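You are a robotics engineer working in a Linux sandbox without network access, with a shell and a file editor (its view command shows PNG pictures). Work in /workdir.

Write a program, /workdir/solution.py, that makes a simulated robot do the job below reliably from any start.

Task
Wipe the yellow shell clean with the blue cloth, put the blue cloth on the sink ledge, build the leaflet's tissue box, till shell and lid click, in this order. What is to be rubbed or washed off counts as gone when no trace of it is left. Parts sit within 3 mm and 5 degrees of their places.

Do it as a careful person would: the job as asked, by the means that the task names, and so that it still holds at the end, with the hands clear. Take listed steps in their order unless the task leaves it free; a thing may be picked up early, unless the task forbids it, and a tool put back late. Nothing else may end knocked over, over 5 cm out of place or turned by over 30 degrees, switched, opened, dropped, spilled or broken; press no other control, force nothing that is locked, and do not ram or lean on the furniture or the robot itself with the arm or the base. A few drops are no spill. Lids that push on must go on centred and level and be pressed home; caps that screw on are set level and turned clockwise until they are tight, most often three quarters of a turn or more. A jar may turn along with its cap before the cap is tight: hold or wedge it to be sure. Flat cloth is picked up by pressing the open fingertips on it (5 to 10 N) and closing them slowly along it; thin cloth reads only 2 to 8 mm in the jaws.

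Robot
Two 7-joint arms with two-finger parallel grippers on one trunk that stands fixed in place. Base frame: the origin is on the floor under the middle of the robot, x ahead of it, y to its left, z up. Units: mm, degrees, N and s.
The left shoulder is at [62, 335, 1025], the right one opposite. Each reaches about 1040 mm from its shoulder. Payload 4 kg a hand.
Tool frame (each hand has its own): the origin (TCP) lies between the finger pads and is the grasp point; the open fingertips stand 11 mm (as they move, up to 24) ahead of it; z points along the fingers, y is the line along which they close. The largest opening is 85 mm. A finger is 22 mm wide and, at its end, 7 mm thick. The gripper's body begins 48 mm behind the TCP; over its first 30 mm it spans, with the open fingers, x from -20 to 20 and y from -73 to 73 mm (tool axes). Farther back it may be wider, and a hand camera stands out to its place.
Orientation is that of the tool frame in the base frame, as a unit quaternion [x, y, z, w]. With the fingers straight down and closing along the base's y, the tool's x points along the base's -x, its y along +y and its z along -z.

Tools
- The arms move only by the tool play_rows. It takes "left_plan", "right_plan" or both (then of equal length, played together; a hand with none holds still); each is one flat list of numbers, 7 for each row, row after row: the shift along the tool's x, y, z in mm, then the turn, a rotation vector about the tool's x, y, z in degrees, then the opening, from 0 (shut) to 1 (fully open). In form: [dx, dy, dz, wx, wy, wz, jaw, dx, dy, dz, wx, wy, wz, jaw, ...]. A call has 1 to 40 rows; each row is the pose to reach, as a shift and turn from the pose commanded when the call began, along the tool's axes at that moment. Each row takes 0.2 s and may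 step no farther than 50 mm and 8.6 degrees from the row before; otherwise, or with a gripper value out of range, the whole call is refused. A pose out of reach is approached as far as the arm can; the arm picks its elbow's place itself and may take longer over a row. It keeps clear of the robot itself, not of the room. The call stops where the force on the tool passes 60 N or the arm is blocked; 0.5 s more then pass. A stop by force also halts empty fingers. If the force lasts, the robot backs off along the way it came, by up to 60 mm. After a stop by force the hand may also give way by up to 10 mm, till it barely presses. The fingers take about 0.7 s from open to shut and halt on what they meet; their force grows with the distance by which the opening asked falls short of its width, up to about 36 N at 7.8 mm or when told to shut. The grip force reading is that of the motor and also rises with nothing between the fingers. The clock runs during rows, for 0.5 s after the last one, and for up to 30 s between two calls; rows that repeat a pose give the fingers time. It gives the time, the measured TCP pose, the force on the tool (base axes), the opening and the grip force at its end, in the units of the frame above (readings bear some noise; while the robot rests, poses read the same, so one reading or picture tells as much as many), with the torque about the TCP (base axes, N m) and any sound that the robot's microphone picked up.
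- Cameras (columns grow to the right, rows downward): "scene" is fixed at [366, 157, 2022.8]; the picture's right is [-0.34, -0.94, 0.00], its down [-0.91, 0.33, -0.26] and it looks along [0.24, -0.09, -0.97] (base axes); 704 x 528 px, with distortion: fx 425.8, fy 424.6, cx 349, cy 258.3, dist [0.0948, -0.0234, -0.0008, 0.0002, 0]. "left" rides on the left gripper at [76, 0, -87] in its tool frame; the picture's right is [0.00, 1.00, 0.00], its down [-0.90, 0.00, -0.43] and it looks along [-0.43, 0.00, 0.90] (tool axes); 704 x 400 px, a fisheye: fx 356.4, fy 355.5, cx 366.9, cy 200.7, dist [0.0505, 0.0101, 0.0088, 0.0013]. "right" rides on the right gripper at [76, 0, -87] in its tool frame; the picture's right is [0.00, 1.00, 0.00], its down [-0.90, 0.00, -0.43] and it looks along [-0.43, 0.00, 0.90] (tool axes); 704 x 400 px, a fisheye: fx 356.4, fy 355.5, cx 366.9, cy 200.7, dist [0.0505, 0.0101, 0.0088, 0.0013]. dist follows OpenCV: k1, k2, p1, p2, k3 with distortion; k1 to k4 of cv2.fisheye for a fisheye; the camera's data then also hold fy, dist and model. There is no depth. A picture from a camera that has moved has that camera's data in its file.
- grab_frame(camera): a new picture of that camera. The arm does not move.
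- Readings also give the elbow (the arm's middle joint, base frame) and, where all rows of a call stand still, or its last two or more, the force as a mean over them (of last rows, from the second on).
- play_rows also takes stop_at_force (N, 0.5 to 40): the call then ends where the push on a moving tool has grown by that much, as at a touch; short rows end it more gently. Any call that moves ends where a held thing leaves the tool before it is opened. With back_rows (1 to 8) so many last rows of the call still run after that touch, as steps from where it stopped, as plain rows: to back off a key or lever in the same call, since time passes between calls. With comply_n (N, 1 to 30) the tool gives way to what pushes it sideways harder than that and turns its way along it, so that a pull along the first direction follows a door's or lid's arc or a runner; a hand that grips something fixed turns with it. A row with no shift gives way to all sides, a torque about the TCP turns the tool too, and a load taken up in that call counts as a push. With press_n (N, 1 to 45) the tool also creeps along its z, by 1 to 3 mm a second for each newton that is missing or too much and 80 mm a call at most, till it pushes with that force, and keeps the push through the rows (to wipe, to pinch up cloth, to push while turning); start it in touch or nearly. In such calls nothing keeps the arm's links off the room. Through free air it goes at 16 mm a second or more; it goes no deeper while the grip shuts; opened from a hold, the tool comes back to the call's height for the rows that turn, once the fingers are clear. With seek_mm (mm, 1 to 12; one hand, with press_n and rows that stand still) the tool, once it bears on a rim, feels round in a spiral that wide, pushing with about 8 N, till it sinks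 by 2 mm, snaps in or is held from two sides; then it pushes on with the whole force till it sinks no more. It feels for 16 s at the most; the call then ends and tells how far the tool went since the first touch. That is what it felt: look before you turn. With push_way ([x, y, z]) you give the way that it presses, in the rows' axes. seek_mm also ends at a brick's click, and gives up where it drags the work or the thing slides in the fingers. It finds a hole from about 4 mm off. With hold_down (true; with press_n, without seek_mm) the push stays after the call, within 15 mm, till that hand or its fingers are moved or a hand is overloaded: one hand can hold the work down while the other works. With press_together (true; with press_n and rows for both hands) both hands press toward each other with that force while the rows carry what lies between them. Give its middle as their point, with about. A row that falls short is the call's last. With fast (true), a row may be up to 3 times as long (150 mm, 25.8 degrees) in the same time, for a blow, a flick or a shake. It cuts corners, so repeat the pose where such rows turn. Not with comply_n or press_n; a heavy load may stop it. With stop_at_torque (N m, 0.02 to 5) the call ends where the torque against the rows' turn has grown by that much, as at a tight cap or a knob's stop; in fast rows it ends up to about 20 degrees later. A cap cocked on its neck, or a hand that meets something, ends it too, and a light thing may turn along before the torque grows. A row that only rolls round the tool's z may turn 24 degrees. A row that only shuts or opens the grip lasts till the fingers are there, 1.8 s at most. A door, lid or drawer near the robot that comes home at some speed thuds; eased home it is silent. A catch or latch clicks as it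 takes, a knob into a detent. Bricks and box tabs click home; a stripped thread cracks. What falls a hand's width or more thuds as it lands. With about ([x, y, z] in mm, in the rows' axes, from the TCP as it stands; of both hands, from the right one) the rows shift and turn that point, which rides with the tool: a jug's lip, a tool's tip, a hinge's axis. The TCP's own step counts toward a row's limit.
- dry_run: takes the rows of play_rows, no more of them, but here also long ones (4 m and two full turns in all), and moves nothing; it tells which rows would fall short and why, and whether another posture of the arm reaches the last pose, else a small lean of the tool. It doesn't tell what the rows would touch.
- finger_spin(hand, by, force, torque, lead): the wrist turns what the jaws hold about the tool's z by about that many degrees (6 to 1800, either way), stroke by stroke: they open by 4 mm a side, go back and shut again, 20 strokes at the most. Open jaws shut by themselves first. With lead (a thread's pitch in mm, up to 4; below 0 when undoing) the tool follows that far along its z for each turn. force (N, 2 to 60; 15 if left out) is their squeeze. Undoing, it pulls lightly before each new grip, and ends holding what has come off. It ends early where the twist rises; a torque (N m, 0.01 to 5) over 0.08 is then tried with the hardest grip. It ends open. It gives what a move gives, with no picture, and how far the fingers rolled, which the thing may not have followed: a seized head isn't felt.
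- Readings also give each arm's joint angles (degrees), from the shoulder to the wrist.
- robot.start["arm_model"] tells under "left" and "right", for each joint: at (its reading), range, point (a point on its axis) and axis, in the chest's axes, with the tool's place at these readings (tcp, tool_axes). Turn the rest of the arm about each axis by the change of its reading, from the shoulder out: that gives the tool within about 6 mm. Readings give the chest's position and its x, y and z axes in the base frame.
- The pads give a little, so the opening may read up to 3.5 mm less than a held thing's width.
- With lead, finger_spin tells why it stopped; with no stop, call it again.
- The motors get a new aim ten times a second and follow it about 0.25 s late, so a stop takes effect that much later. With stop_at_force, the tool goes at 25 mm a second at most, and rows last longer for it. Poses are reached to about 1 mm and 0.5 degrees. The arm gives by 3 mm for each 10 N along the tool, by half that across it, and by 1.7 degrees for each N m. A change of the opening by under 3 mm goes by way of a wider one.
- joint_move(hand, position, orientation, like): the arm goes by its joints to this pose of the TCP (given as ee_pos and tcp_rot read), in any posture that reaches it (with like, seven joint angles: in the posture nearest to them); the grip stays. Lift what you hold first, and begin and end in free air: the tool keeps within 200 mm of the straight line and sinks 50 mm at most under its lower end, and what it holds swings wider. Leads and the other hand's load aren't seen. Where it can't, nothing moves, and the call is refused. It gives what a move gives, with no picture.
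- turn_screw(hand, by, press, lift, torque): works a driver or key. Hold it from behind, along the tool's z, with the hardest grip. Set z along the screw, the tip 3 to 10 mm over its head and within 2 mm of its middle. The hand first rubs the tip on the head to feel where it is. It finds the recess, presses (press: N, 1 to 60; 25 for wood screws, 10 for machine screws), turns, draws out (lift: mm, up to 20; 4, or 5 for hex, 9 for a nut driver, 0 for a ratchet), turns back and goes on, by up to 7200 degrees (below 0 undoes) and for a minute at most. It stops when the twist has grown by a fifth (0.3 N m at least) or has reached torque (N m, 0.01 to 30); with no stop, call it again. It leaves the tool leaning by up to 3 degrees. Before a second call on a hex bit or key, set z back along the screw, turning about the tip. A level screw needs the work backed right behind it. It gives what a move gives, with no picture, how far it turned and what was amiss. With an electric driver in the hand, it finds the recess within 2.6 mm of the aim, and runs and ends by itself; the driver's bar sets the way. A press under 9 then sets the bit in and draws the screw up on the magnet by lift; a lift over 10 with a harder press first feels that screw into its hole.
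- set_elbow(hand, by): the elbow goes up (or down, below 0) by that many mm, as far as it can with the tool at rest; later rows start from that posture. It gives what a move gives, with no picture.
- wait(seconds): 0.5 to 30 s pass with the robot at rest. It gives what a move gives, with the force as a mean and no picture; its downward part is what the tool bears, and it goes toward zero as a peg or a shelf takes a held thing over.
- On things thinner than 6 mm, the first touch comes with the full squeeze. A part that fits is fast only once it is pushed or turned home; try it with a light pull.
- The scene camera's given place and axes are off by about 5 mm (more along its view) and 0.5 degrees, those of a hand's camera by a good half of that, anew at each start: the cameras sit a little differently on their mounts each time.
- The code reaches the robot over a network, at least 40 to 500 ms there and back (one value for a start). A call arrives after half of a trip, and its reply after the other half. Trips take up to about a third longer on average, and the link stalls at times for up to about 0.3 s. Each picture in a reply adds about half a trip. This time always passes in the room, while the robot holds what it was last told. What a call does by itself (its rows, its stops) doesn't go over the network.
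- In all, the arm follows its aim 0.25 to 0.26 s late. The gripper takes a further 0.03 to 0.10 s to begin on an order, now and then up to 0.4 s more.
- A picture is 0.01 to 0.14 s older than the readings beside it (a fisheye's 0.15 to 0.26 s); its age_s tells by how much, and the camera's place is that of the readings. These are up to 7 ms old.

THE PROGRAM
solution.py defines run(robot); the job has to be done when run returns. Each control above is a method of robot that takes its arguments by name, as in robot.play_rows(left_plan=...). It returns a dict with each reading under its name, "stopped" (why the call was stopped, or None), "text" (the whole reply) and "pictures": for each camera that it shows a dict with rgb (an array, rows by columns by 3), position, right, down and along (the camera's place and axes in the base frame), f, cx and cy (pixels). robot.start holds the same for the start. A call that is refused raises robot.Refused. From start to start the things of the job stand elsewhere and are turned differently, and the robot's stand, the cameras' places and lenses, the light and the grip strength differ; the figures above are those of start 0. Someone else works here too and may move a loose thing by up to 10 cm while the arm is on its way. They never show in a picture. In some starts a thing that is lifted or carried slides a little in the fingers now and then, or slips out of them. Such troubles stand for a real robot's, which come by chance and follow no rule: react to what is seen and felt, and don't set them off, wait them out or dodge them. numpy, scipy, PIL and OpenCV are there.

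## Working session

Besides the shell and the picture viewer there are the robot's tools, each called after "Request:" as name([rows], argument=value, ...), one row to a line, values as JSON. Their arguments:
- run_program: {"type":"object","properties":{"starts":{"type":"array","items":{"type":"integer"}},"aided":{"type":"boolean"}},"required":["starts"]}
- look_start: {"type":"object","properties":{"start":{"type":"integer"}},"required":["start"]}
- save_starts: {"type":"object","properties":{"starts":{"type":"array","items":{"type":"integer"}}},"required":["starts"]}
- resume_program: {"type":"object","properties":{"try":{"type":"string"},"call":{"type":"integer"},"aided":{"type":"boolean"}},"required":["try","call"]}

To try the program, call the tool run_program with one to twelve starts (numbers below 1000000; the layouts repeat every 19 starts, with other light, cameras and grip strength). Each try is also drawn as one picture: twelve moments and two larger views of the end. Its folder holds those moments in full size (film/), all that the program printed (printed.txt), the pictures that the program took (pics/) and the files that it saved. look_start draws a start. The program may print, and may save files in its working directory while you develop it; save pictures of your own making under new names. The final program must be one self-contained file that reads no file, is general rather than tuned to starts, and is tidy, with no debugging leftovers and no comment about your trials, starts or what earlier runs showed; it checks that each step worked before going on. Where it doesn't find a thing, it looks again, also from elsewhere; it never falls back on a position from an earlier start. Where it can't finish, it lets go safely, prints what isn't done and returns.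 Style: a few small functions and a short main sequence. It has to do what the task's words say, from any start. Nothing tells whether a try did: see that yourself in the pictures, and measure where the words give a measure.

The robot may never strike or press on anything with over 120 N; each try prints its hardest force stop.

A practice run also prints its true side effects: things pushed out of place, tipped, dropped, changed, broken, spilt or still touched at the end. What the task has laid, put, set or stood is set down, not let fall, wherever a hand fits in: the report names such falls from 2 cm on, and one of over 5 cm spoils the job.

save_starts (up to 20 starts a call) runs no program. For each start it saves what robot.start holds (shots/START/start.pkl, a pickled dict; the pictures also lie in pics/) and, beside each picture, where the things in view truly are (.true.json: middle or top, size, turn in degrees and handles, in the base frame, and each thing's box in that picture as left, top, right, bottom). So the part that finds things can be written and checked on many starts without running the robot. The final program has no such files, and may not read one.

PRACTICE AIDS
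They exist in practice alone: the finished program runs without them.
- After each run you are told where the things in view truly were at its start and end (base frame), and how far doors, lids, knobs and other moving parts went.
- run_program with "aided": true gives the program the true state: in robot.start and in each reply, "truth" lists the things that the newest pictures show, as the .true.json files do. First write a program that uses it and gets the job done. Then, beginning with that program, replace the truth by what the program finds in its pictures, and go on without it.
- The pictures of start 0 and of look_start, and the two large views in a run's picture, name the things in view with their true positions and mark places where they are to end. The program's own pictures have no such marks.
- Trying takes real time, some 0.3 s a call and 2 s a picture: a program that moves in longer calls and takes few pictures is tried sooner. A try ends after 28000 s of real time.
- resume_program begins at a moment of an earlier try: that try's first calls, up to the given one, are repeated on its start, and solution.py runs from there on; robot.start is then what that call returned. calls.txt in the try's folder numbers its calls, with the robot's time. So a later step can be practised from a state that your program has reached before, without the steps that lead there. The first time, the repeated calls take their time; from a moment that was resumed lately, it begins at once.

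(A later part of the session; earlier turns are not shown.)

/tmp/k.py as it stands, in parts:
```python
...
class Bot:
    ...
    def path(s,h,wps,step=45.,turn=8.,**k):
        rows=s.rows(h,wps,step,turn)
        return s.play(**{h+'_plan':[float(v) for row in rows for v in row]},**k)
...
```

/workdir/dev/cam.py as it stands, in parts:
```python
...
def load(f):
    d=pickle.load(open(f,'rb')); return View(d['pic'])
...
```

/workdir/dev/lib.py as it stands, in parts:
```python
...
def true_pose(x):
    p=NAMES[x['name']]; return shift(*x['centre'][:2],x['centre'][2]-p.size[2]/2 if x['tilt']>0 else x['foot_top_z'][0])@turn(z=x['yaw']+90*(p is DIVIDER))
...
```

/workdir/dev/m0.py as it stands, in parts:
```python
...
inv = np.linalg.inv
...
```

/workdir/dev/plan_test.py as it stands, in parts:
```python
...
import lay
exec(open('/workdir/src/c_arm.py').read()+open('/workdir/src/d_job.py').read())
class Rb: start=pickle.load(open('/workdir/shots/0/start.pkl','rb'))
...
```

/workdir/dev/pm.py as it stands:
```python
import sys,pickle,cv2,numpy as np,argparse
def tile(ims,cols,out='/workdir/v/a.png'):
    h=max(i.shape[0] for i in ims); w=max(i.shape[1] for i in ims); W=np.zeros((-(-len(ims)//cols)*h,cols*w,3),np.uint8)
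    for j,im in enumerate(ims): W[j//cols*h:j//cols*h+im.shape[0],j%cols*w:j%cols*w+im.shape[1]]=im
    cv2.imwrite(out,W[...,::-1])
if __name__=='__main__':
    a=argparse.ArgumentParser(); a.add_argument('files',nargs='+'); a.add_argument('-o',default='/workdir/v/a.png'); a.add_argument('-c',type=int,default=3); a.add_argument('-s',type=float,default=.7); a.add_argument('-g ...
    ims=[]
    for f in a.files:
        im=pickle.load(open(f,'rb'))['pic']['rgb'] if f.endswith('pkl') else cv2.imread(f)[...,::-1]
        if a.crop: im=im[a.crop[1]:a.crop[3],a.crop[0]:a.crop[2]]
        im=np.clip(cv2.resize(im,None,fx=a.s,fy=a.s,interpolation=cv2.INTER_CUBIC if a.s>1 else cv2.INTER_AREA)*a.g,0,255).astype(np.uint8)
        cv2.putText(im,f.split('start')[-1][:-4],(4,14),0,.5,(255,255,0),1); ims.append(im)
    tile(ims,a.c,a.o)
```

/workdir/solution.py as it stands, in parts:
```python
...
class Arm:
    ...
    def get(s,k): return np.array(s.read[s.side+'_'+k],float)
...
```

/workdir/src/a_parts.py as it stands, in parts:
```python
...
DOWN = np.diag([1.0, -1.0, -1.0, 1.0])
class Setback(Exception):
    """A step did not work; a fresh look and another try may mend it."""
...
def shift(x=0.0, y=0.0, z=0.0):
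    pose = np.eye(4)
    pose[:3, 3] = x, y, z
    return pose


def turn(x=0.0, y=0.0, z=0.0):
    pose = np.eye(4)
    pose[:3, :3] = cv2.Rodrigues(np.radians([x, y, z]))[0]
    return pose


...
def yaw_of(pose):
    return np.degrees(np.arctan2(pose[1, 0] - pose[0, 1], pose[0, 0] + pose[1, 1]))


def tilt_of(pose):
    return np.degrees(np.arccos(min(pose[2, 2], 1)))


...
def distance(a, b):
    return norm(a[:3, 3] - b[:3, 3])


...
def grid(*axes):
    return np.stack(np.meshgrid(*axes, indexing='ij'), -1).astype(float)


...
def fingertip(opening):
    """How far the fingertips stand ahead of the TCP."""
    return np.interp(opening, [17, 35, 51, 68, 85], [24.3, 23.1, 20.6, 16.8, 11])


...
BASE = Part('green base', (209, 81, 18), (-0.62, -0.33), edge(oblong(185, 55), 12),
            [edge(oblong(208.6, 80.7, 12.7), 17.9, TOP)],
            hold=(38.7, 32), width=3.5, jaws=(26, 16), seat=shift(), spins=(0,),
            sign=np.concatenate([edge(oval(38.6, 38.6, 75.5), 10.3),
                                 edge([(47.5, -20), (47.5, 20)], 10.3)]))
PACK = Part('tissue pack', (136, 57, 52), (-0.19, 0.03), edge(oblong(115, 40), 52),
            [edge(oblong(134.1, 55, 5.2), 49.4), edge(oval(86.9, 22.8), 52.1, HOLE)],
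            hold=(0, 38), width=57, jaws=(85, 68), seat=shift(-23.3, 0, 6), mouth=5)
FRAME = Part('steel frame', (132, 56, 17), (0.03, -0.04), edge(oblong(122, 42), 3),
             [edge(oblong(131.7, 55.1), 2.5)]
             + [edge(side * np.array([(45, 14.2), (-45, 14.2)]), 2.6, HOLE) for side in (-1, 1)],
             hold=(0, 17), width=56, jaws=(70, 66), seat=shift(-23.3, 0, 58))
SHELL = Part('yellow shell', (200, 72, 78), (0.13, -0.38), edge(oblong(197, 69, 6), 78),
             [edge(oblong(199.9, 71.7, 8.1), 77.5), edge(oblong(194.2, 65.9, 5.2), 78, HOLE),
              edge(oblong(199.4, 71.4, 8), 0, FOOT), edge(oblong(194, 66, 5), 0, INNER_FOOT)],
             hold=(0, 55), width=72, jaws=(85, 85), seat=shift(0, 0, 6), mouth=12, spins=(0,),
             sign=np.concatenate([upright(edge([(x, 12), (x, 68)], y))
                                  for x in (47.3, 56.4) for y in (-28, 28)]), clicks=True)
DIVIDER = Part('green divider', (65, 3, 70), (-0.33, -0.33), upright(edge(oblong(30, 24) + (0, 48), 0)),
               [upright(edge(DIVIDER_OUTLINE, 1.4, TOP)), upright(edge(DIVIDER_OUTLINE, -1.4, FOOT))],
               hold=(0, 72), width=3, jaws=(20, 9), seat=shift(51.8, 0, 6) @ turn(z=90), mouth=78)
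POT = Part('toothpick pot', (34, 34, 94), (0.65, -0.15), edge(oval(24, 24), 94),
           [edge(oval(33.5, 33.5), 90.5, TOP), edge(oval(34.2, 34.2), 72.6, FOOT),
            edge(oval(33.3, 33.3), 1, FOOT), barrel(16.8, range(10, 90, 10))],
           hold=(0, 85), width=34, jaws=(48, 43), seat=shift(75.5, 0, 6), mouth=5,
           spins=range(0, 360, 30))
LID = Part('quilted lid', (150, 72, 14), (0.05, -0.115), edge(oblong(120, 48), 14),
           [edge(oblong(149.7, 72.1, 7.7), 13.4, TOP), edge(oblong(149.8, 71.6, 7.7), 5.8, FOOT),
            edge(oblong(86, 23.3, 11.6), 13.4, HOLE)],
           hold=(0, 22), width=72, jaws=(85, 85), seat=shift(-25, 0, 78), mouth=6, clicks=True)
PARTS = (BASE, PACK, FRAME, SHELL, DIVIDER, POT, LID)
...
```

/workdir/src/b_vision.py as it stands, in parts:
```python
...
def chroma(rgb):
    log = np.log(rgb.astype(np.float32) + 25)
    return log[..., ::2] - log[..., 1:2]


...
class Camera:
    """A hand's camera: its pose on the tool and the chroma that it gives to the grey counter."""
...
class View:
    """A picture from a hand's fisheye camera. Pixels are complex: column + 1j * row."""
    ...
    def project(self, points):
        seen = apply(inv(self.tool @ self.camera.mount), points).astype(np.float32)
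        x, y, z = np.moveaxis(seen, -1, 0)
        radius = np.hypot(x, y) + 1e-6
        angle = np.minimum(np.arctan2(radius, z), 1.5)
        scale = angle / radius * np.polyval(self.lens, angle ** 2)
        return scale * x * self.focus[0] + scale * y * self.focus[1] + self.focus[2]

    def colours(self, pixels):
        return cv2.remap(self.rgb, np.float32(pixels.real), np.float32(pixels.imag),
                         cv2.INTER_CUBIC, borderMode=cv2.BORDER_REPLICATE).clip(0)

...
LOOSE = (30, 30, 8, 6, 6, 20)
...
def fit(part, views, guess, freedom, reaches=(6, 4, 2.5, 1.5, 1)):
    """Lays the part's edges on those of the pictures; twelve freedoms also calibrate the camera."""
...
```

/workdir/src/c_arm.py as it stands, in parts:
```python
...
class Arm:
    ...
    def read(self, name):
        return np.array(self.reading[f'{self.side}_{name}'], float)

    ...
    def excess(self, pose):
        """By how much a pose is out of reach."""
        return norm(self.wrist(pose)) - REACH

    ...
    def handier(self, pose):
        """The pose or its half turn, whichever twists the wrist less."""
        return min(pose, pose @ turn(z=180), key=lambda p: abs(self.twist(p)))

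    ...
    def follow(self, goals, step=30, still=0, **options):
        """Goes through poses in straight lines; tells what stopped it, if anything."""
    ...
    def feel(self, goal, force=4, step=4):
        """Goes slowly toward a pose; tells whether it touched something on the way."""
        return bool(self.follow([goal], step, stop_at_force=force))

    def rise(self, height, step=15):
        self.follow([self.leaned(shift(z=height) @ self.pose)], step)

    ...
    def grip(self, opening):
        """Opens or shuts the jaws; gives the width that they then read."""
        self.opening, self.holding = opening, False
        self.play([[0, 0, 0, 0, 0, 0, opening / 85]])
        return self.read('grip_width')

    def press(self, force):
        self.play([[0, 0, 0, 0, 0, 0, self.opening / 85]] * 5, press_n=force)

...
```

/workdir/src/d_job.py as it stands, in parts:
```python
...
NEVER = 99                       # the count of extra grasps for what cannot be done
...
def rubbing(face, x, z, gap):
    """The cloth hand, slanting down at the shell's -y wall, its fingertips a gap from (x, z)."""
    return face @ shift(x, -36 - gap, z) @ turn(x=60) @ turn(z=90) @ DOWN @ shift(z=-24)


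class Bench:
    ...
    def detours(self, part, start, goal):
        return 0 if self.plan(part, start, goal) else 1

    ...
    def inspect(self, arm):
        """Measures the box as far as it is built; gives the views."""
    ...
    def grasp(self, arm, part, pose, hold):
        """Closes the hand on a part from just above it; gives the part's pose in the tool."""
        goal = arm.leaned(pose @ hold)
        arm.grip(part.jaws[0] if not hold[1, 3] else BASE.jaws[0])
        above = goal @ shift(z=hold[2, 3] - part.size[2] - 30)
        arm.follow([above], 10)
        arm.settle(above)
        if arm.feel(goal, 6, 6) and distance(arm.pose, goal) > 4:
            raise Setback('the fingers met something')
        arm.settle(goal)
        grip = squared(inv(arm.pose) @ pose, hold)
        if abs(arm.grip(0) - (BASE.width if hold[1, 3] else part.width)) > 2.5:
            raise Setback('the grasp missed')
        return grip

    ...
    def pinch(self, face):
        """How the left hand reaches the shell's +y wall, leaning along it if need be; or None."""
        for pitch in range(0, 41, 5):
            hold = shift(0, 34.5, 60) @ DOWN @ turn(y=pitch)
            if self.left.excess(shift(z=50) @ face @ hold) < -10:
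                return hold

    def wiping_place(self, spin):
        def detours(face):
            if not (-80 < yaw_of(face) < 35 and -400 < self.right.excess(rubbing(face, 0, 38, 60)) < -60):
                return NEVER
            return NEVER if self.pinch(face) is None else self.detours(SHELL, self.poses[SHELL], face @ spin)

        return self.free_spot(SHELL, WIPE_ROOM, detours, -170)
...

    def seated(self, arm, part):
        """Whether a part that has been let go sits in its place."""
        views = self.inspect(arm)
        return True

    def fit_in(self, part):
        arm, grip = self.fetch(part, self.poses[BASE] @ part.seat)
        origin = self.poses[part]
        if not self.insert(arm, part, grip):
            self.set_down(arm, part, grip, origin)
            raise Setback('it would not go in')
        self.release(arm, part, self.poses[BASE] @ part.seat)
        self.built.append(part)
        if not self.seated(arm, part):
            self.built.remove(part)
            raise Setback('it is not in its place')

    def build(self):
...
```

View /workdir/v/a.png

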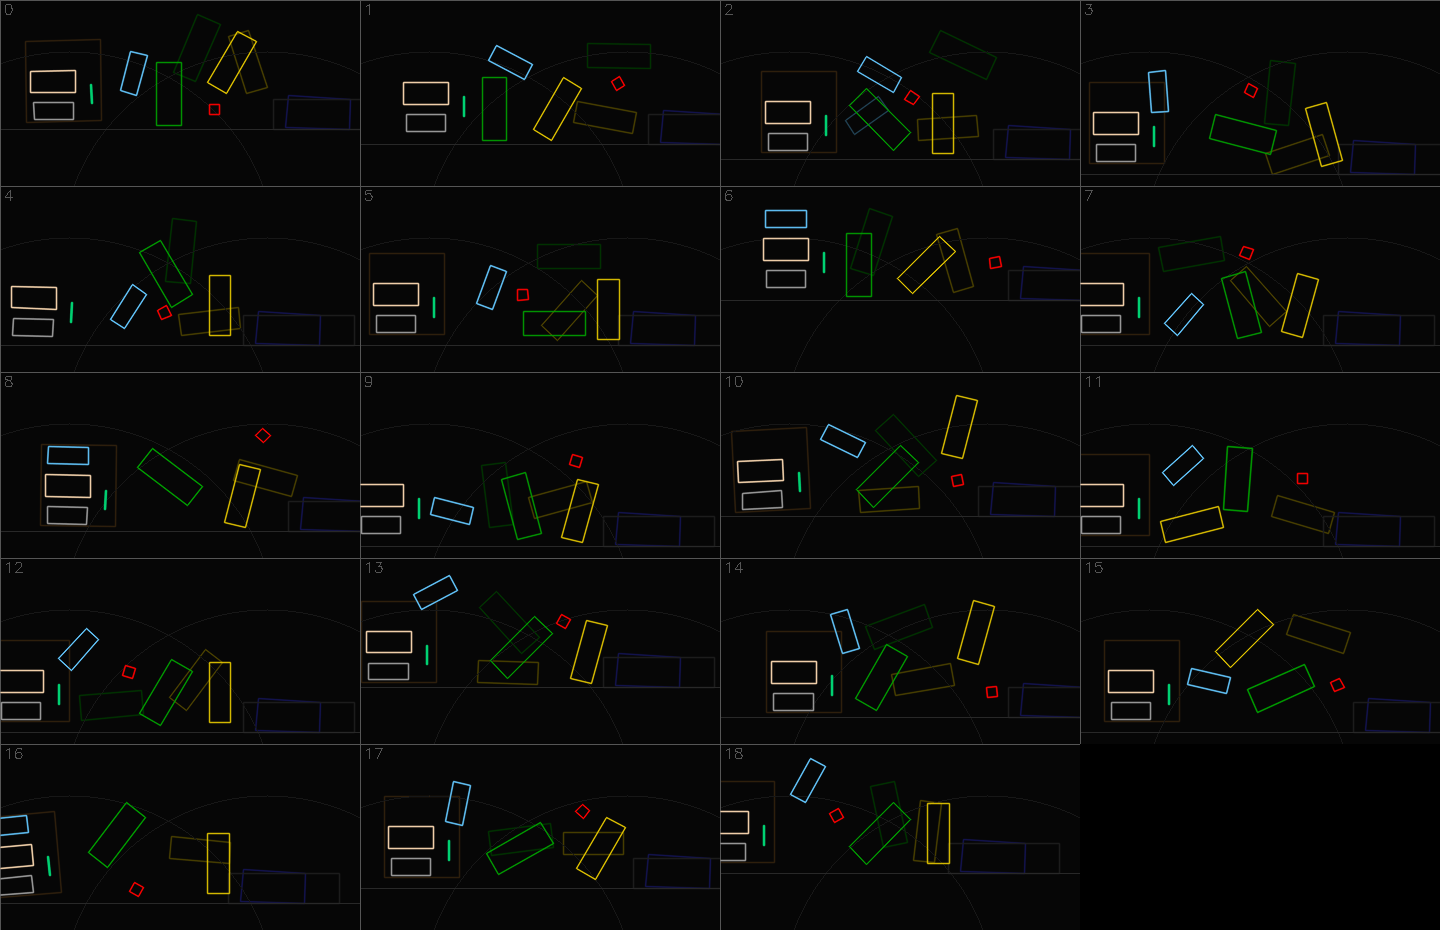

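```bash
cd /workdir; python3 - <<'EOF'
import re
s=open('src/d_job.py').read()
def rep(a,b):
    global s
    assert s.count(a)==1,(s.count(a),a)
    s=s.replace(a,b)
def cut(a,b,new):
    global s
    i=s.index(a); j=s.index(b,i); s=s[:i]+new+s[j:]
rep('''            if not (-80 < yaw_of(face) < 35 and -400 < self.right.excess(rubbing(face, 0, 38, 60)) < -60):
                return NEVER
            return NEVER if self.pinch(face) is None else self.detours(SHELL, self.poses[SHELL], face @ spin)
''','''            hand, hold = rubbing(face, 0, 38, 80), self.pinch(face)
            if (hold is None or not -80 < yaw_of(face) < 35 or hand[0, 3] < self.low[0] + 20
                    or not -400 < self.right.excess(hand) < -60):
                return NEVER
            return self.detours(SHELL, self.poses[SHELL], face @ spin) + (tilt_of(hold @ DOWN) / 45) ** 2
''')
rep('''        above = goal @ shift(z=hold[2, 3] - part.size[2] - 30)
''','''        above = goal @ shift(z=(part.size[2] + 32 - hold[2, 3]) / hold[2, 2])
''')
cut('    def seated(self','    def fit_in','''    def height_of(self, arm, point):
        """Feels with a shut finger how far above a point a top is."""
        arm.grip(0)
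        tip = arm.handier(point @ DOWN) @ shift(0, 3.5, -fingertip(0))
        arm.follow([shift(z=25) @ tip], 15)
        if arm.feel(shift(z=-6) @ tip, 4, 3):
            arm.press(6)
        height = arm.pose[2, 3] - tip[2, 3]
        arm.rise(40)
        arm.grip(85)
        return height

    def seated(self, arm, part):
        """Whether a part that has been let go sits in its place."""
        if part is DIVIDER:
            return abs(self.height_of(arm, self.poses[part] @ shift(z=part.size[2]))) < 3
        views = self.inspect(arm)
        seat = self.poses[BASE] @ part.seat
        pose = fit(part, views, seat, LOOSE)
        off = inv(seat) @ pose
        return (agreement(part, views, pose) > 0.45 and norm(off[:2, 3]) < 2.5 and abs(off[2, 3]) < 4
                and tilt_of(off) < 4 and (part is POT or abs(yaw_of(off)) < 4))

''')
rep('''        self.built.append(part)
        if not self.seated(arm, part):
            self.built.remove(part)
            raise Setback('it is not in its place')
''','''        if not (part.clicks or self.seated(arm, part)):
            raise Setback('it is not in its place')
        self.built.append(part)
''')
open('src/d_job.py','w').write(s)
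EOF
cat > dev/harness.py <<'EOF'


# ================= development harness
import pickle, time, traceback, functools
np.set_printoptions(suppress=True, linewidth=200, precision=1)
NAMES={'green box base':BASE,'slim tissue pack':PACK,'steel press frame':FRAME,'yellow shell':SHELL,'green divider':DIVIDER,'toothpick pot':POT,'quilted lid':LID}
class H: t=0; n=0; T={}; depth=0; views=[]; log=None; bench=None; w0=time.time(); heard=[]
def P(*a): print('%6.1f #%d %s'%(H.t,H.n,' '*H.depth),*a,file=H.log,flush=True)
def tp(x):
    p=NAMES[x['name']]; return shift(*x['centre'][:2],x['centre'][2]-p.size[2]/2 if x['tilt']>0 else x['foot_top_z'][0])@turn(z=x['yaw']+90*(p is DIVIDER))
def truth(part):
    for n,p in NAMES.items():
        if p is part and n in H.T: return H.T[n]
def err(part,T):
    x=truth(part)
    if x is None or T is None: return 'at %s'%brief(T)
    D=inv(tp(x))@T; sym=360 if part.sign is not None else 180
    return 'err %s yaw %.1f tilt %.1f/%d'%(D[:3,3],0 if part is POT else (yaw_of(D)+sym/2)%sym-sym/2,tilt_of(T),x['tilt'])
def brief(a):
    if isinstance(a,(Part,)): return a.name.split()[-1]
    if isinstance(a,Arm): return a.side[0].upper()
    if isinstance(a,np.ndarray) and a.shape==(4,4): return '(%.0f,%.0f,%.0f|%.0f)'%(*a[:3,3],yaw_of(a) if a[2,2]>0 else yaw_of(a@DOWN))
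    if isinstance(a,np.ndarray): return 'arr%d'%len(a)
    if isinstance(a,(tuple,list)): return '['+' '.join(map(brief,a))+']' if len(a)<4 and not any(isinstance(v,View) for v in a) else '..'
    if isinstance(a,(float,np.floating)): return '%.1f'%a
    return '' if callable(a) or a is None else str(a)[:30]
class Spy:
    def __init__(s,r): s.r=r; s.start=r.start; s.Refused=r.Refused; s.take(r.start)
    def take(s,d):
        H.t=d.get('time_s',H.t)
        for x in d.get('truth',[]): H.T[x['name']]=x
        for l in d.get('text','').splitlines():
            if l.startswith('heard'): P('   ~',l[:80])
        st=d.get('stopped')
        if st and 'grown' not in st and 'touch' not in st: P('   ~stop',st[:110])
    def __getattr__(s,k):
        def f(**kw):
            d=getattr(s.r,k)(**kw); H.n+=1; s.take(d); return d
        return f
def wrap(cls,name,after=None,before=True):
    f=getattr(cls,name)
    def g(self,*a,**k):
        if before: P(name,*map(brief,a)); H.depth+=1
        try: r=f(self,*a,**k)
        except (Setback,GiveUp) as e:
            if not getattr(e,'told',0): P('!!',type(e).__name__,name,e); e.told=1
            raise
        finally: H.depth-=before
        if after:
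            m=after(self,r,*a)
            if m: P(' =',name,m)
        return r
    setattr(cls,name,g)
def _look(arm,v,*a):
    v.n=H.n; H.views.append(dict(n=H.n,side=arm.side,tool=v.tool,opening=float(arm.read('grip_width')),mount=arm.camera.mount,white=arm.camera.white,truth=dict(H.T),
        poses={p.name:T for p,T in H.bench.poses.items()}))
_ag=agreement
def agreement(part,views,pose):
    r=_ag(part,views,pose); H.heard=(H.heard+[round(float(r),2)])[-3:]; return r
def rel(part):
    x,b=truth(part),truth(BASE)
    if x and b: D=inv(tp(b)@part.seat)@tp(x); return 'true off seat %s yaw %.0f tilt %d'%(D[:3,3],(yaw_of(D)+90)%180-90,x['tilt'])
    return ''
def _init(b,r,*a): H.bench=b
wrap(Bench,'__init__',_init,False); wrap(Arm,'look',_look,False)
wrap(Bench,'spot',lambda b,r,p,*a:'%s %s %s ag %s'%(brief(p),r,err(p,b.poses.get(p)) if r else '',H.heard[-1]),False)
wrap(Bench,'calibrate',lambda b,r,arm:'%s ag %s'%(err(SHELL,b.poses[SHELL]),H.heard))
wrap(Bench,'locate',lambda b,r,arm,p,h:'%s %s ag %s'%(brief(p),err(p,r),H.heard[-2:]),False)
wrap(Bench,'inspect',lambda b,r,arm:'%s %s ag %s'%(brief(arm),err(BASE,b.poses[BASE]),H.heard[-1]),False)
wrap(Bench,'in_hand',lambda b,r,arm,p,g:'%s change %s ag %s'%(err(p,arm.pose@r),(r-g)[:3,3],H.heard[-1]),False)
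wrap(Bench,'grasp',lambda b,r,arm,p,*a:'%s w %.1f lean %.0f'%(brief(arm),arm.read('grip_width'),tilt_of(arm.pose@DOWN)),False)
wrap(Bench,'seated',lambda b,r,arm,p:'%s ag %s %s'%(r,H.heard[-1],rel(p)),False)
wrap(Bench,'insert',lambda b,r,arm,p,g:'%s %s'%(r,rel(p)),False)
wrap(Bench,'height_of',lambda b,r,*a:brief(r),False)
wrap(Bench,'marks',lambda b,r:'spin %.0f n %d %s'%(yaw_of(r[0]),len(r[1]),(r[1].min(0)[::2],r[1].max(0)[::2]) if len(r[1]) else ''),False)
wrap(Bench,'find_cloth',lambda b,r,*a:'%s true %s'%(brief(r),H.T.get('blue cloth',{}).get('centre')),False)
wrap(Bench,'take_cloth',lambda b,r:'w %.1f'%b.right.read('grip_width'),False)
wrap(Arm,'press',lambda arm,r,f:'%d z %.1f F %s'%(f,arm.pose[2,3],arm.read('wrist_force')),False)
wrap(Arm,'feel',lambda arm,r,g,*a:r and 'touch %s short %.1f F %s'%(brief(arm.pose),distance(arm.pose,g),arm.read('wrist_force')),False)
for n in ('find','bring','present','rub','lay_cloth','place_base','fit_in','move_aside','let_go'): wrap(Bench,n)
_run=run
def run(robot):
    H.log=open('log.txt','w')
    try: _run(Spy(robot))
    except Exception: P(traceback.format_exc()); print(traceback.format_exc()[-600:])
    finally:
        for p in PARTS[1:]: P('END',brief(p),rel(p))
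        P('wall',time.time()-H.w0,'cpu',time.process_time()); pickle.dump(H.views,open('views.pkl','wb'))
EOF
cat > mk.sh <<'EOF'
#!/bin/bash
# mk.sh [extra files]: builds solution.py
cd /workdir; { cat src/a_parts.py; echo; cat src/b_vision.py; echo; cat src/c_arm.py; echo; cat src/d_job.py; for f in "$@"; do cat dev/$f.py; done; } > solution.py; python3 -c "import solution"
EOF
chmod +x mk.sh; ./mk.sh harness; tail -c 200 src/a_parts.py | cat -A | tail -3
```

```text
CLOTH_COLOUR = np.array([-0.26, 0.5])$
$
$
```

Request:
run_program(starts=[7,12,16,1], aided=true)

```text
start 7: the program ran to its end; ended at 318 s after 160 calls; force stops 0; side effects: none; picture: runs/013_start7/film.png
truly, at the start (base frame, mm): blue cloth middle [444.0, -403.0, 856.0], its own corners [[395.0, -290.0, 851.0], [397.0, -308.0, 860.0], [411.0, -293.0, 857.0], [409.0, -298.0, 855.0]], 27% lying open; yellow shell middle [552.0, -34.0, 889.0], turned 41.0 degrees; sink ledge top [437.0, -435.0, 850.0], turned -90.0 degrees; green box base middle [692.0, 187.0, 859.0], turned -80.0 degrees; slim tissue pack middle [493.0, 213.0, 876.0], turned 139.0 degrees; steel press frame middle [460.0, 490.0, 880.0], turned -90.0 degrees; green divider middle [515.0, 363.0, 894.0], turned -90.0 degrees; toothpick pot middle [698.0, 5.0, 897.0], turned -110.0 degrees; quilted lid middle [558.0, 490.0, 879.0], turned -90.0 degrees; pine parts board middle [560.0, 455.0, 861.0], turned -90.0 degrees
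truly, at the end (base frame, mm): blue cloth middle [448.0, -395.0, 869.0], its own corners [[420.0, -373.0, 851.0], [404.0, -345.0, 887.0], [413.0, -337.0, 868.0], [410.0, -339.0, 865.0]], 15% lying open; yellow shell middle [526.0, -169.0, 889.0], turned -15.0 degrees; sink ledge top [437.0, -435.0, 850.0], turned -90.0 degrees; green box base middle [692.0, 187.0, 859.0], turned -80.0 degrees; slim tissue pack middle [493.0, 213.0, 876.0], turned 139.0 degrees; steel press frame middle [460.0, 490.0, 880.0], turned -90.0 degrees; green divider middle [515.0, 363.0, 894.0], turned -90.0 degrees; toothpick pot middle [698.0, 5.0, 897.0], turned -110.0 degrees; quilted lid middle [558.0, 490.0, 879.0], turned -90.0 degrees; pine parts board middle [560.0, 455.0, 861.0], turned -90.0 degrees
truly, parts that move: towel dispenser cover turns from 0 (shut) to 80 (open) degrees: 0 at the start, 0 to 0 on the way, 0 at the end; tap spout turns from 0 (shut) to 100 (open) degrees: 0 at the start, 0 to 0 on the way, 0 at the end
yellow shell: the views of the shell disagree; trying again
Stopped: the cloth is not to be seen. Not done: wiping the shell, putting the cloth on the ledge, building the box.

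start 12: the program ran to its end; ended at 297 s after 147 calls; force stops 0; side effects: none; picture: runs/013_start12/film.png
truly, at the start (base frame, mm): blue cloth middle [394.0, -403.0, 856.0], its own corners [[345.0, -290.0, 851.0], [347.0, -308.0, 860.0], [361.0, -293.0, 857.0], [359.0, -298.0, 855.0]], 27% lying open; yellow shell middle [512.0, -93.0, 889.0], turned 143.0 degrees; sink ledge top [387.0, -435.0, 850.0], turned -90.0 degrees; green box base middle [429.0, 189.0, 859.0], turned -85.0 degrees; slim tissue pack middle [616.0, 297.0, 881.0], turned 138.0 degrees; steel press frame middle [410.0, 490.0, 880.0], turned -90.0 degrees; green divider middle [465.0, 363.0, 894.0], turned -90.0 degrees; toothpick pot middle [539.0, 129.0, 897.0], turned -17.0 degrees; quilted lid middle [508.0, 490.0, 879.0], turned -90.0 degrees; pine parts board middle [510.0, 455.0, 861.0], turned -90.0 degrees
truly, at the end (base frame, mm): blue cloth middle [396.0, -398.0, 869.0], its own corners [[350.0, -385.0, 851.0], [355.0, -349.0, 865.0], [366.0, -342.0, 853.0], [359.0, -346.0, 852.0]], 15% lying open; yellow shell middle [473.0, -169.0, 889.0], turned -15.0 degrees; sink ledge top [387.0, -435.0, 850.0], turned -90.0 degrees; green box base middle [429.0, 189.0, 859.0], turned -85.0 degrees; slim tissue pack middle [616.0, 297.0, 881.0], turned 138.0 degrees; steel press frame middle [410.0, 490.0, 880.0], turned -90.0 degrees; green divider middle [465.0, 363.0, 894.0], turned -90.0 degrees; toothpick pot middle [539.0, 129.0, 897.0], turned -17.0 degrees; quilted lid middle [508.0, 490.0, 879.0], turned -90.0 degrees; pine parts board middle [510.0, 455.0, 861.0], turned -90.0 degrees; sponge middle [705.0, 495.0, 866.0]; sink plug middle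 [660.0, 630.0, 873.0], turned -90.0 degrees
truly, parts that move: towel dispenser cover turns from 0 (shut) to 80 (open) degrees: 0 at the start, 0 to 0 on the way, 0 at the end; tap spout turns from 0 (shut) to 100 (open) degrees: 0 at the start, 0 to 0 on the way, 0 at the end
Stopped: the cloth is not to be seen. Not done: wiping the shell, putting the cloth on the ledge, building the box.

start 16: the program ran to its end; ended at 339 s after 156 calls; force stops 0; side effects: none; picture: runs/013_start16/film.png
truly, at the start (base frame, mm): blue cloth middle [444.0, -353.0, 856.0], its own corners [[395.0, -240.0, 851.0], [397.0, -258.0, 860.0], [411.0, -243.0, 857.0], [409.0, -248.0, 855.0]], 27% lying open; yellow shell middle [566.0, -107.0, 889.0], turned 85.0 degrees; sink ledge top [437.0, -385.0, 850.0], turned -90.0 degrees; green box base middle [617.0, 170.0, 859.0], turned 142.0 degrees; slim tissue pack middle [646.0, 536.0, 884.0], turned -85.0 degrees; steel press frame middle [447.0, 518.0, 880.0], turned -85.0 degrees; green divider middle [513.0, 397.0, 894.0], turned -85.0 degrees; toothpick pot middle [435.0, 104.0, 897.0], turned -118.0 degrees; quilted lid middle [544.0, 527.0, 879.0], turned -85.0 degrees; pine parts board middle [549.0, 492.0, 861.0], turned -85.0 degrees
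truly, at the end (base frame, mm): blue cloth middle [444.0, -353.0, 856.0], its own corners [[395.0, -240.0, 851.0], [397.0, -258.0, 860.0], [411.0, -243.0, 857.0], [409.0, -248.0, 855.0]], 27% lying open; yellow shell middle [566.0, -107.0, 889.0], turned 85.0 degrees; sink ledge top [437.0, -385.0, 850.0], turned -90.0 degrees; green box base middle [617.0, 170.0, 859.0], turned 142.0 degrees; slim tissue pack middle [646.0, 536.0, 884.0], turned -85.0 degrees; steel press frame middle [447.0, 518.0, 880.0], turned -85.0 degrees; green divider middle [513.0, 397.0, 894.0], turned -85.0 degrees; toothpick pot middle [435.0, 104.0, 897.0], turned -118.0 degrees; quilted lid middle [544.0, 527.0, 879.0], turned -85.0 degrees; pine parts board middle [549.0, 492.0, 861.0], turned -85.0 degrees
truly, parts that move: towel dispenser cover turns from 0 (shut) to 80 (open) degrees: 0 at the start, 0 to 0 on the way, 0 at the end
yellow shell: the views of the shell disagree; trying again
yellow shell: the views of the shell disagree; trying again
yellow shell: the views of the shell disagree; trying again
yellow shell: the views of the shell disagree; trying again
yellow shell: the views of the shell disagree; trying again
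yellow shell: the views of the shell disagree; trying again
Stopped: the yellow shell could not be handled. Not done: finding the things, wiping the shell, putting the cloth on the ledge, building the box.

start 1: the program ran to its end; ended at 313 s after 150 calls; force stops 0; side effects: none; picture: runs/013_start1/film.png
truly, at the start (base frame, mm): blue cloth middle [494.0, -553.0, 856.0], its own corners [[445.0, -440.0, 851.0], [447.0, -458.0, 860.0], [461.0, -443.0, 857.0], [459.0, -448.0, 855.0]], 27% lying open; yellow shell middle [528.0, -256.0, 889.0], turned -101.0 degrees; sink ledge top [487.0, -585.0, 850.0], turned -90.0 degrees; green box base middle [733.0, -303.0, 859.0], turned -91.0 degrees; slim tissue pack middle [711.0, 59.0, 876.0], turned -118.0 degrees; steel press frame middle [510.0, 340.0, 880.0], turned -90.0 degrees; green divider middle [565.0, 213.0, 894.0], turned -90.0 degrees; toothpick pot middle [641.0, -300.0, 897.0], turned -60.0 degrees; quilted lid middle [608.0, 340.0, 879.0], turned -90.0 degrees
truly, at the end (base frame, mm): blue cloth middle [495.0, -548.0, 867.0], its own corners [[452.0, -473.0, 863.0], [461.0, -493.0, 884.0], [476.0, -481.0, 873.0], [465.0, -484.0, 874.0]], 17% lying open; yellow shell middle [572.0, -92.0, 889.0], turned -30.0 degrees; sink ledge top [487.0, -585.0, 850.0], turned -90.0 degrees; green box base middle [733.0, -303.0, 859.0], turned -91.0 degrees; slim tissue pack middle [711.0, 59.0, 876.0], turned -118.0 degrees; steel press frame middle [510.0, 340.0, 880.0], turned -90.0 degrees; green divider middle [565.0, 213.0, 894.0], turned -90.0 degrees; toothpick pot middle [641.0, -300.0, 897.0], turned -60.0 degrees; quilted lid middle [608.0, 340.0, 879.0],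 turned -90.0 degrees; pine parts board middle [610.0, 305.0, 861.0], turned -90.0 degrees
truly, parts that move: towel dispenser cover turns from 0 (shut) to 80 (open) degrees: 0 at the start, 0 to 0 on the way, 0 at the end
yellow shell: the views of the shell disagree; trying again
Stopped: the cloth is not to be seen. Not done: wiping the shell, putting the cloth on the ledge, building the box.
```

```bash
cd /workdir; cut -c1-150 runs/013_start7/log.txt; head -22 runs/013_start16/log.txt | cut -c1-150; grep -h "spot\|calibrate err\|marks\|wall" runs/013_start{1,12}/log.txt | cut -c1-130
```

```text
  17.4 #5   = find_cloth (446,-402,858|-1) true [444.0, -403.0, 856.0]
  37.3 #18   = spot shell True err [ 1.4 -1.2  5.5] yaw -0.4 tilt 0.0/0 ag 0.77
  37.3 #18  calibrate L
  61.9 #33   !! Setback calibrate the views of the shell disagree
  61.9 #33  let_go
  61.9 #33  find shell (554,-34,855|41)
  75.2 #40    = spot shell True err [ 1.5 -0.3  0.2] yaw -0.5 tilt 0.0/0 ag 0.91
  75.2 #40  calibrate L
 103.0 #56   = calibrate err [ 0.2 -0.2  0.2] yaw -0.3 tilt 0.0/0 ag [0.87, 0.79, 0.87]
 103.0 #56  calibrate R
 131.5 #72   = calibrate err [ 0.1 -0.1  0.2] yaw -0.4 tilt 0.0/0 ag [0.89, 0.76, 0.8]
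 131.5 #72   = spot base True err [0.8 1.  1. ] yaw 0.3 tilt 0.0/0 ag 0.94
 131.5 #72   = spot pack True err [-0.8 -0.4  0.5] yaw 0.4 tilt 0.0/0 ag 0.94
 131.5 #72   = spot pot True err [0.3 1.4 2. ] yaw 0.0 tilt 0.0/0 ag 0.9
 131.5 #72   = spot lid True err [-0.2  0.7  0.2] yaw -0.3 tilt 0.0/0 ag 0.94
 131.5 #72   = spot frame True err [1.1 1.  0.1] yaw -0.3 tilt 0.0/0 ag 0.93
 131.5 #72   = spot divider True err [ 0.1  2.  -0.5] yaw -0.5 tilt 0.0/0 ag 0.84
 161.0 #84   = marks spin 0 n 158 (array([-34.,  31.]), array([34., 55.]))
 161.0 #84  present (0,0,0|0)
 161.0 #84   bring shell (524,-172,850|-15)
 171.8 #90     = locate shell err [-0.2  0.   0.8] yaw -0.3 tilt 0.0/0 ag [0.89, 0.84]
 186.9 #100     = grasp R w 72.0 lean 0
 193.0 #104     = in_hand err [0.1 0.2 1.7] yaw -0.2 tilt 0.1/0 change [0.2 0.1 0. ] ag 0.91
 197.5 #106       ~stop stopped in row 11 (right hand): the force on the tool changed by as much as was asked; the commanded pose now 
 197.5 #106     = feel touch (524,-172,905|-14) short 13.2 F [-0.4 -0.3  0.2]
 215.5 #116    = locate shell err [-0.3 -0.   0.3] yaw 0.3 tilt 0.0/0 ag [0.92, 0.92]
 224.9 #122    = grasp L w 2.7 lean 0
 234.5 #128     ~stop stopped in row 13 (right hand): the force on the tool changed by as much as was asked; the commanded pose now 
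 234.5 #128   = feel touch (444,-402,878|-1) short 25.4 F [0.2 0.2 1.7]
 239.7 #130   = take_cloth w 9.3
 239.7 #130  rub (524,-172,850|-15) arr158
 249.9 #133      ~stop stopped in row 8 (right hand): the force on the tool changed by as much as was asked; the commanded pose now l
 249.9 #133    = feel touch (505,-246,900|75) short 24.4 F [ 0.1 -2.2  0.6]
 284.2 #141  lay_cloth
 295.0 #144      ~stop stopped in row 7 (right hand): the force on the tool changed by as much as was asked; the commanded pose now l
 295.0 #144    = feel touch (447,-437,892|-0) short 10.5 F [-0.7 -0.2  1.1]
 315.2 #159  !! GiveUp find_cloth the cloth is not to be seen
 315.2 #159  let_go
 318.2 #160  END pack true off seat [ -36.9 -191.5   -6. ] yaw 39 tilt 0
 318.2 #160  END frame true off seat [-315.4 -175.9  -36. ] yaw -10 tilt 0
 318.2 #160  END shell true off seat [ 321.8 -225.3   -6. ] yaw 65 tilt 0
 318.2 #160  END divider true off seat [-143.7  255.9    3. ] yaw -10 tilt 0
 318.2 #160  END pot true off seat [104.8 -25.7  -6. ] yaw -30 tilt 0
 318.2 #160  END lid true off seat [-296.7  -79.3  -56. ] yaw -10 tilt 0
 318.2 #160  wall 836.1070258617401 cpu 20.069927082
  19.3 #5   = find_cloth (444,-364,858|-7) true [444.0, -353.0, 856.0]
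  42.8 #18   = spot shell True err [-3.7  1.1  6.4] yaw -180.0 tilt 0.0/0 ag 0.57
  42.8 #18  calibrate L
  73.0 #33   !! Setback calibrate the views of the shell disagree
  73.0 #33  let_go
  73.0 #33  find shell (565,-111,856|-95)
  88.7 #40    = spot shell True err [-2.7  1.   8. ] yaw 0.1 tilt 0.0/0 ag 0.8
  88.7 #40  calibrate L
 121.3 #56   !! Setback calibrate the views of the shell disagree
 121.3 #56  let_go
 121.3 #56  find shell (565,-110,858|85)
 136.4 #63    = spot shell True err [-2.4  0.8  8.2] yaw 0.3 tilt 0.0/0 ag 0.78
 136.4 #63  calibrate L
 168.8 #79   !! Setback calibrate the views of the shell disagree
 168.8 #79  let_go
 168.8 #79  find shell (565,-109,858|85)
 183.8 #86    = spot shell True err [-2.8  1.   7.8] yaw 0.2 tilt 0.0/0 ag 0.78
 183.8 #86  calibrate L
 217.9 #102   !! Setback calibrate the views of the shell disagree
 217.9 #102  let_go
 217.9 #102  find shell (565,-110,858|85)
 233.5 #109    = spot shell True err [-2.5  0.6  7.6] yaw 0.1 tilt 0.0/0 ag 0.8
  39.5 #18   = spot shell True err [-1.4 -4.8  5.4] yaw 0.0 tilt 0.0/0 ag 0.66
  65.3 #33   = calibrate err [-1.2 -1.2  5.4] yaw -0.1 tilt 0.0/0 ag [0.81, 0.82, 0.65]
 104.4 #55    = spot shell True err [-1.7 -4.   6.8] yaw -0.2 tilt 0.0/0 ag 0.85
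 127.7 #70   = calibrate err [ 0.1 -0.2  6.8] yaw -0.4 tilt 0.0/0 ag [0.54, 0.81, 0.84]
 127.7 #70   = spot base True err [-0.  -2.5  5.5] yaw -0.5 tilt 0.0/0 ag 0.96
 127.7 #70   = spot pack True err [-0.  -1.6  6.6] yaw 0.0 tilt 0.0/0 ag 0.97
 127.7 #70   = spot pot True err [ 0.5 -1.6  6. ] yaw 0.0 tilt 0.0/0 ag 0.86
 127.7 #70   = spot lid True err [-0.8 -1.3  5.8] yaw -0.2 tilt 0.0/0 ag 0.93
 127.7 #70   = spot frame True err [ 0.7 -1.1  5.9] yaw 0.1 tilt 0.0/0 ag 0.88
 127.7 #70   = spot divider True err [-2.4  3.   5.7] yaw -0.6 tilt 0.0/0 ag 0.88
 158.7 #82   = marks spin 0 n 144 (array([-37.,   4.]), array([33., 54.]))
 313.3 #150  wall 887.9153354167938 cpu 20.452475307
  36.4 #18   = spot shell True err [ 0.6 -0.7 -2.6] yaw 0.0 tilt 0.0/0 ag 0.76
  61.0 #33   = calibrate err [-0.6  0.4 -2.6] yaw 0.1 tilt 0.0/0 ag [0.85, 0.78, 0.77]
  88.5 #49   = calibrate err [-0.5  0.3 -2.6] yaw -0.0 tilt 0.0/0 ag [0.59, 0.72, 0.75]
  88.5 #49   = spot base True err [ 1.1  1.  -2.4] yaw -0.1 tilt 0.0/0 ag 0.96
  88.5 #49   = spot pack True err [ 0.5 -1.3 -2.3] yaw 0.0 tilt 4.2/5 ag 0.92
  88.5 #49   = spot pot True err [ 0.8 -0.2 -1.4] yaw 0.0 tilt 0.0/0 ag 0.88
  88.5 #49   = spot lid True err [-0.   0.2 -1.6] yaw -0.1 tilt 0.0/0 ag 0.93
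  88.5 #49   = spot frame True err [ 0.7  0.7 -1.8] yaw -0.1 tilt 0.0/0 ag 0.89
  88.5 #49   = spot divider True err [-0.8  1.4 -2.7] yaw -1.1 tilt 0.0/0 ag 0.83
 114.4 #61   = marks spin 0 n 301 (array([-90.,   4.]), array([87., 53.]))
 297.2 #147  wall 896.3548374176025 cpu 18.829689676
```

View /workdir/runs/013_start7/film.png

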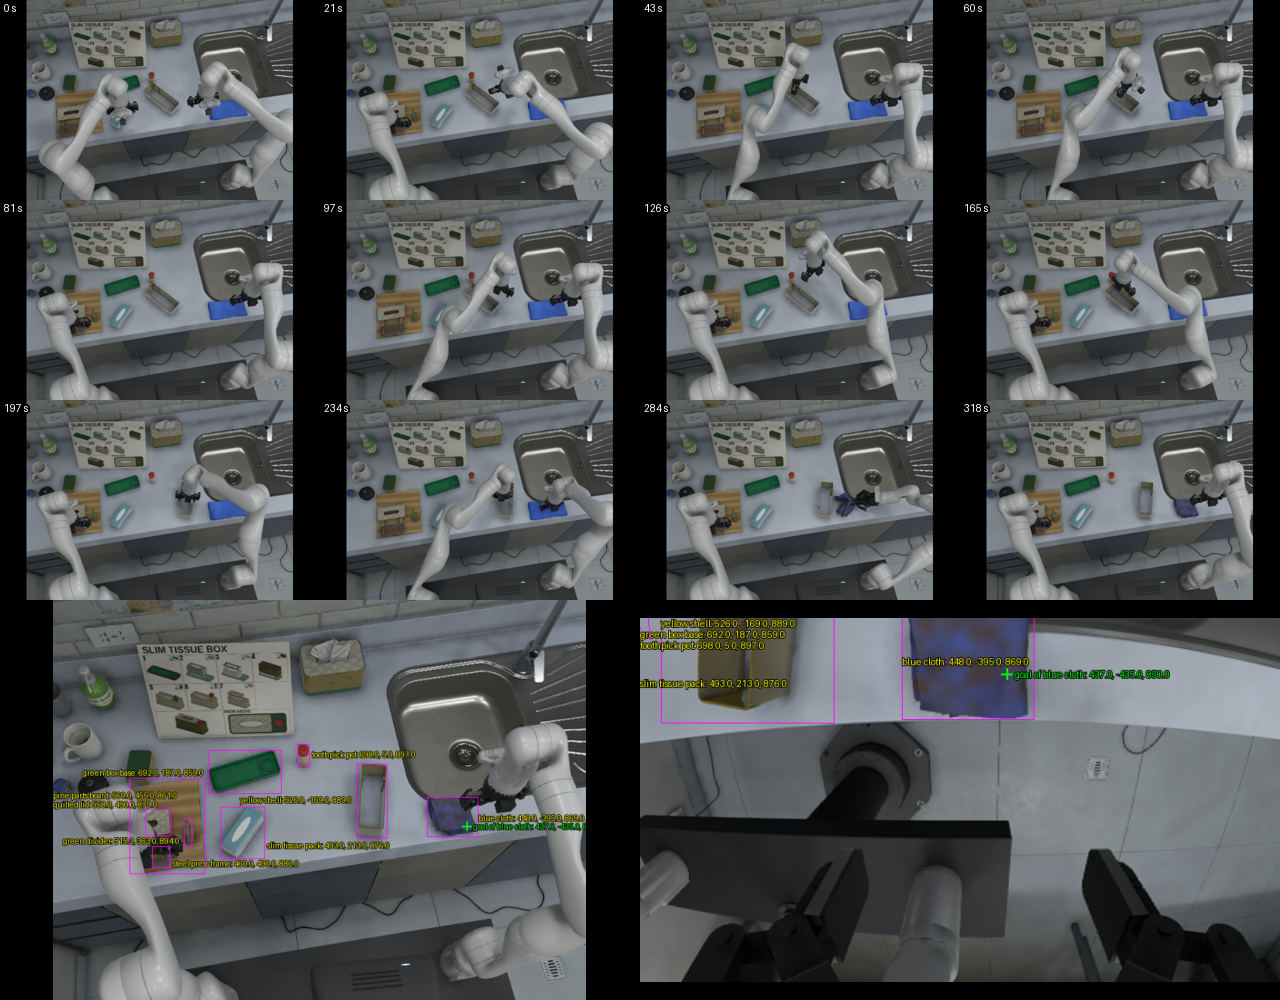

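```bash
cd /workdir/dev; ls ../runs/013_start7/pics | grep png | sed -n '4,8p' | tr '\n' ' '; cat >> lib.py <<'EOF'
import json
BYNAME={p.name:p for p in PARTS}
def run_views(run):
    """{call number: View} of a harness run, e.g. '013_start7'"""
    out={}; D='/workdir/runs/'+run; M=pickle.load(open(D+'/views.pkl','rb')); F=sorted(f for f in glob.glob(D+'/pics/*.png') if not os.path.basename(f).startswith('000'))
    F.sort(key=lambda f:int(os.path.basename(f).split('_')[0]))
    assert len(F)==len(M),(len(F),len(M))
    class Lazy(dict):
        def __getitem__(s,n):
            m,f=dict.__getitem__(s,n); pic=json.load(open(f[:-3]+'json')); pic['rgb']=cv2.imread(f)[...,::-1]
            C=Camera(pic,m['tool']); C.given=C.mount; C.mount=m['mount']; C.white=m['white']; v=View(pic,C,m['tool'],m['opening']); v.n=n; v.side=m['side']; v.raw=pic['rgb']
            v.things=m['truth']; v.truth={NAMES[k]:true_pose(x) for k,x in m['truth'].items() if k in NAMES}; v.poses={BYNAME[k]:T for k,T in m['poses'].items()}; return v
    return Lazy({m['n']:(m,f) for m,f in zip(M,F)})
def label(im,t):
    im=np.ascontiguousarray(im); cv2.putText(im,str(t),(3,13),0,.45,(255,255,0),1); return im
def small(v,s=.5,g=1.2): return label(np.clip(cv2.resize(v.raw,None,fx=s,fy=s,interpolation=cv2.INTER_AREA)*g,0,255).astype(np.uint8),'%d%s'%(v.n,v.side[0]))
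EOF
cat > sv.py <<'EOF'
"""sv.py run n1 n2 ... [-s scale] [-c cols]: montage of the views at or just before those calls"""
from lib import *
import argparse
a=argparse.ArgumentParser(); a.add_argument('items',nargs='+'); a.add_argument('-s',type=float,default=.5); a.add_argument('-c',type=int,default=3); a.add_argument('-p'); a=a.parse_args(); ims=[]
for it in a.items:
    if 'start' in it: V=run_views(it); continue
    lo,hi=map(int,it.split('-')) if '-' in it else [max(n for n in V if n<=int(it))]*2
    ims+=[small(V[n],a.s) for n in V if lo<=n<=hi]
tile(ims,a.c)
EOF
python3 - <<'EOF'
from lib import *
ims=[]
for s in (7,1,12):
    V=run_views('013_start%d'%s); N=list(V); print(N); v=V[N[-4]]; ims.append(small(v,.6))
    c=np.array(v.things['blue cloth']['centre']); px=v.project(grid(np.arange(-30,31,5),np.arange(-30,31,5),[10]).reshape(1,-1,3)+c); col=chroma(v.colours(px))[0]-v.camera.white
    print(np.percentile(col,[5,50,95],axis=0).round(2).tolist(),v.camera.white)
tile(ims,3)
EOF
```

```text
007_right.png 011_right.png 014_right.png 019_left.png 023_left.png [5, 8, 11, 15, 18, 21, 24, 27, 30, 33, 37, 40, 44, 47, 50, 53, 56, 60, 63, 66, 69, 72, 75, 78, 81, 84, 87, 90, 104, 113, 116, 125, 150, 153, 156, 159]
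[[-0.04, 0.05], [0.04, 0.24], [0.13, 0.34]] [-0.04605293  0.03884292]
[5, 8, 11, 15, 18, 21, 24, 27, 30, 33, 37, 40, 43, 46, 49, 52, 55, 58, 61, 64, 67, 70, 73, 76, 79, 82, 85, 88, 96, 105, 108, 115, 140, 143, 146, 149]
[[-0.03, 0.06], [0.04, 0.23], [0.13, 0.33]] [-0.03113699  0.04229259]
[5, 8, 11, 15, 18, 21, 24, 27, 30, 33, 37, 40, 43, 46, 49, 52, 55, 58, 61, 64, 67, 82, 91, 94, 109, 137, 140, 143, 146]
[[-0.03, 0.04], [0.04, 0.23], [0.13, 0.32]] [-0.05473065  0.09364843]
```

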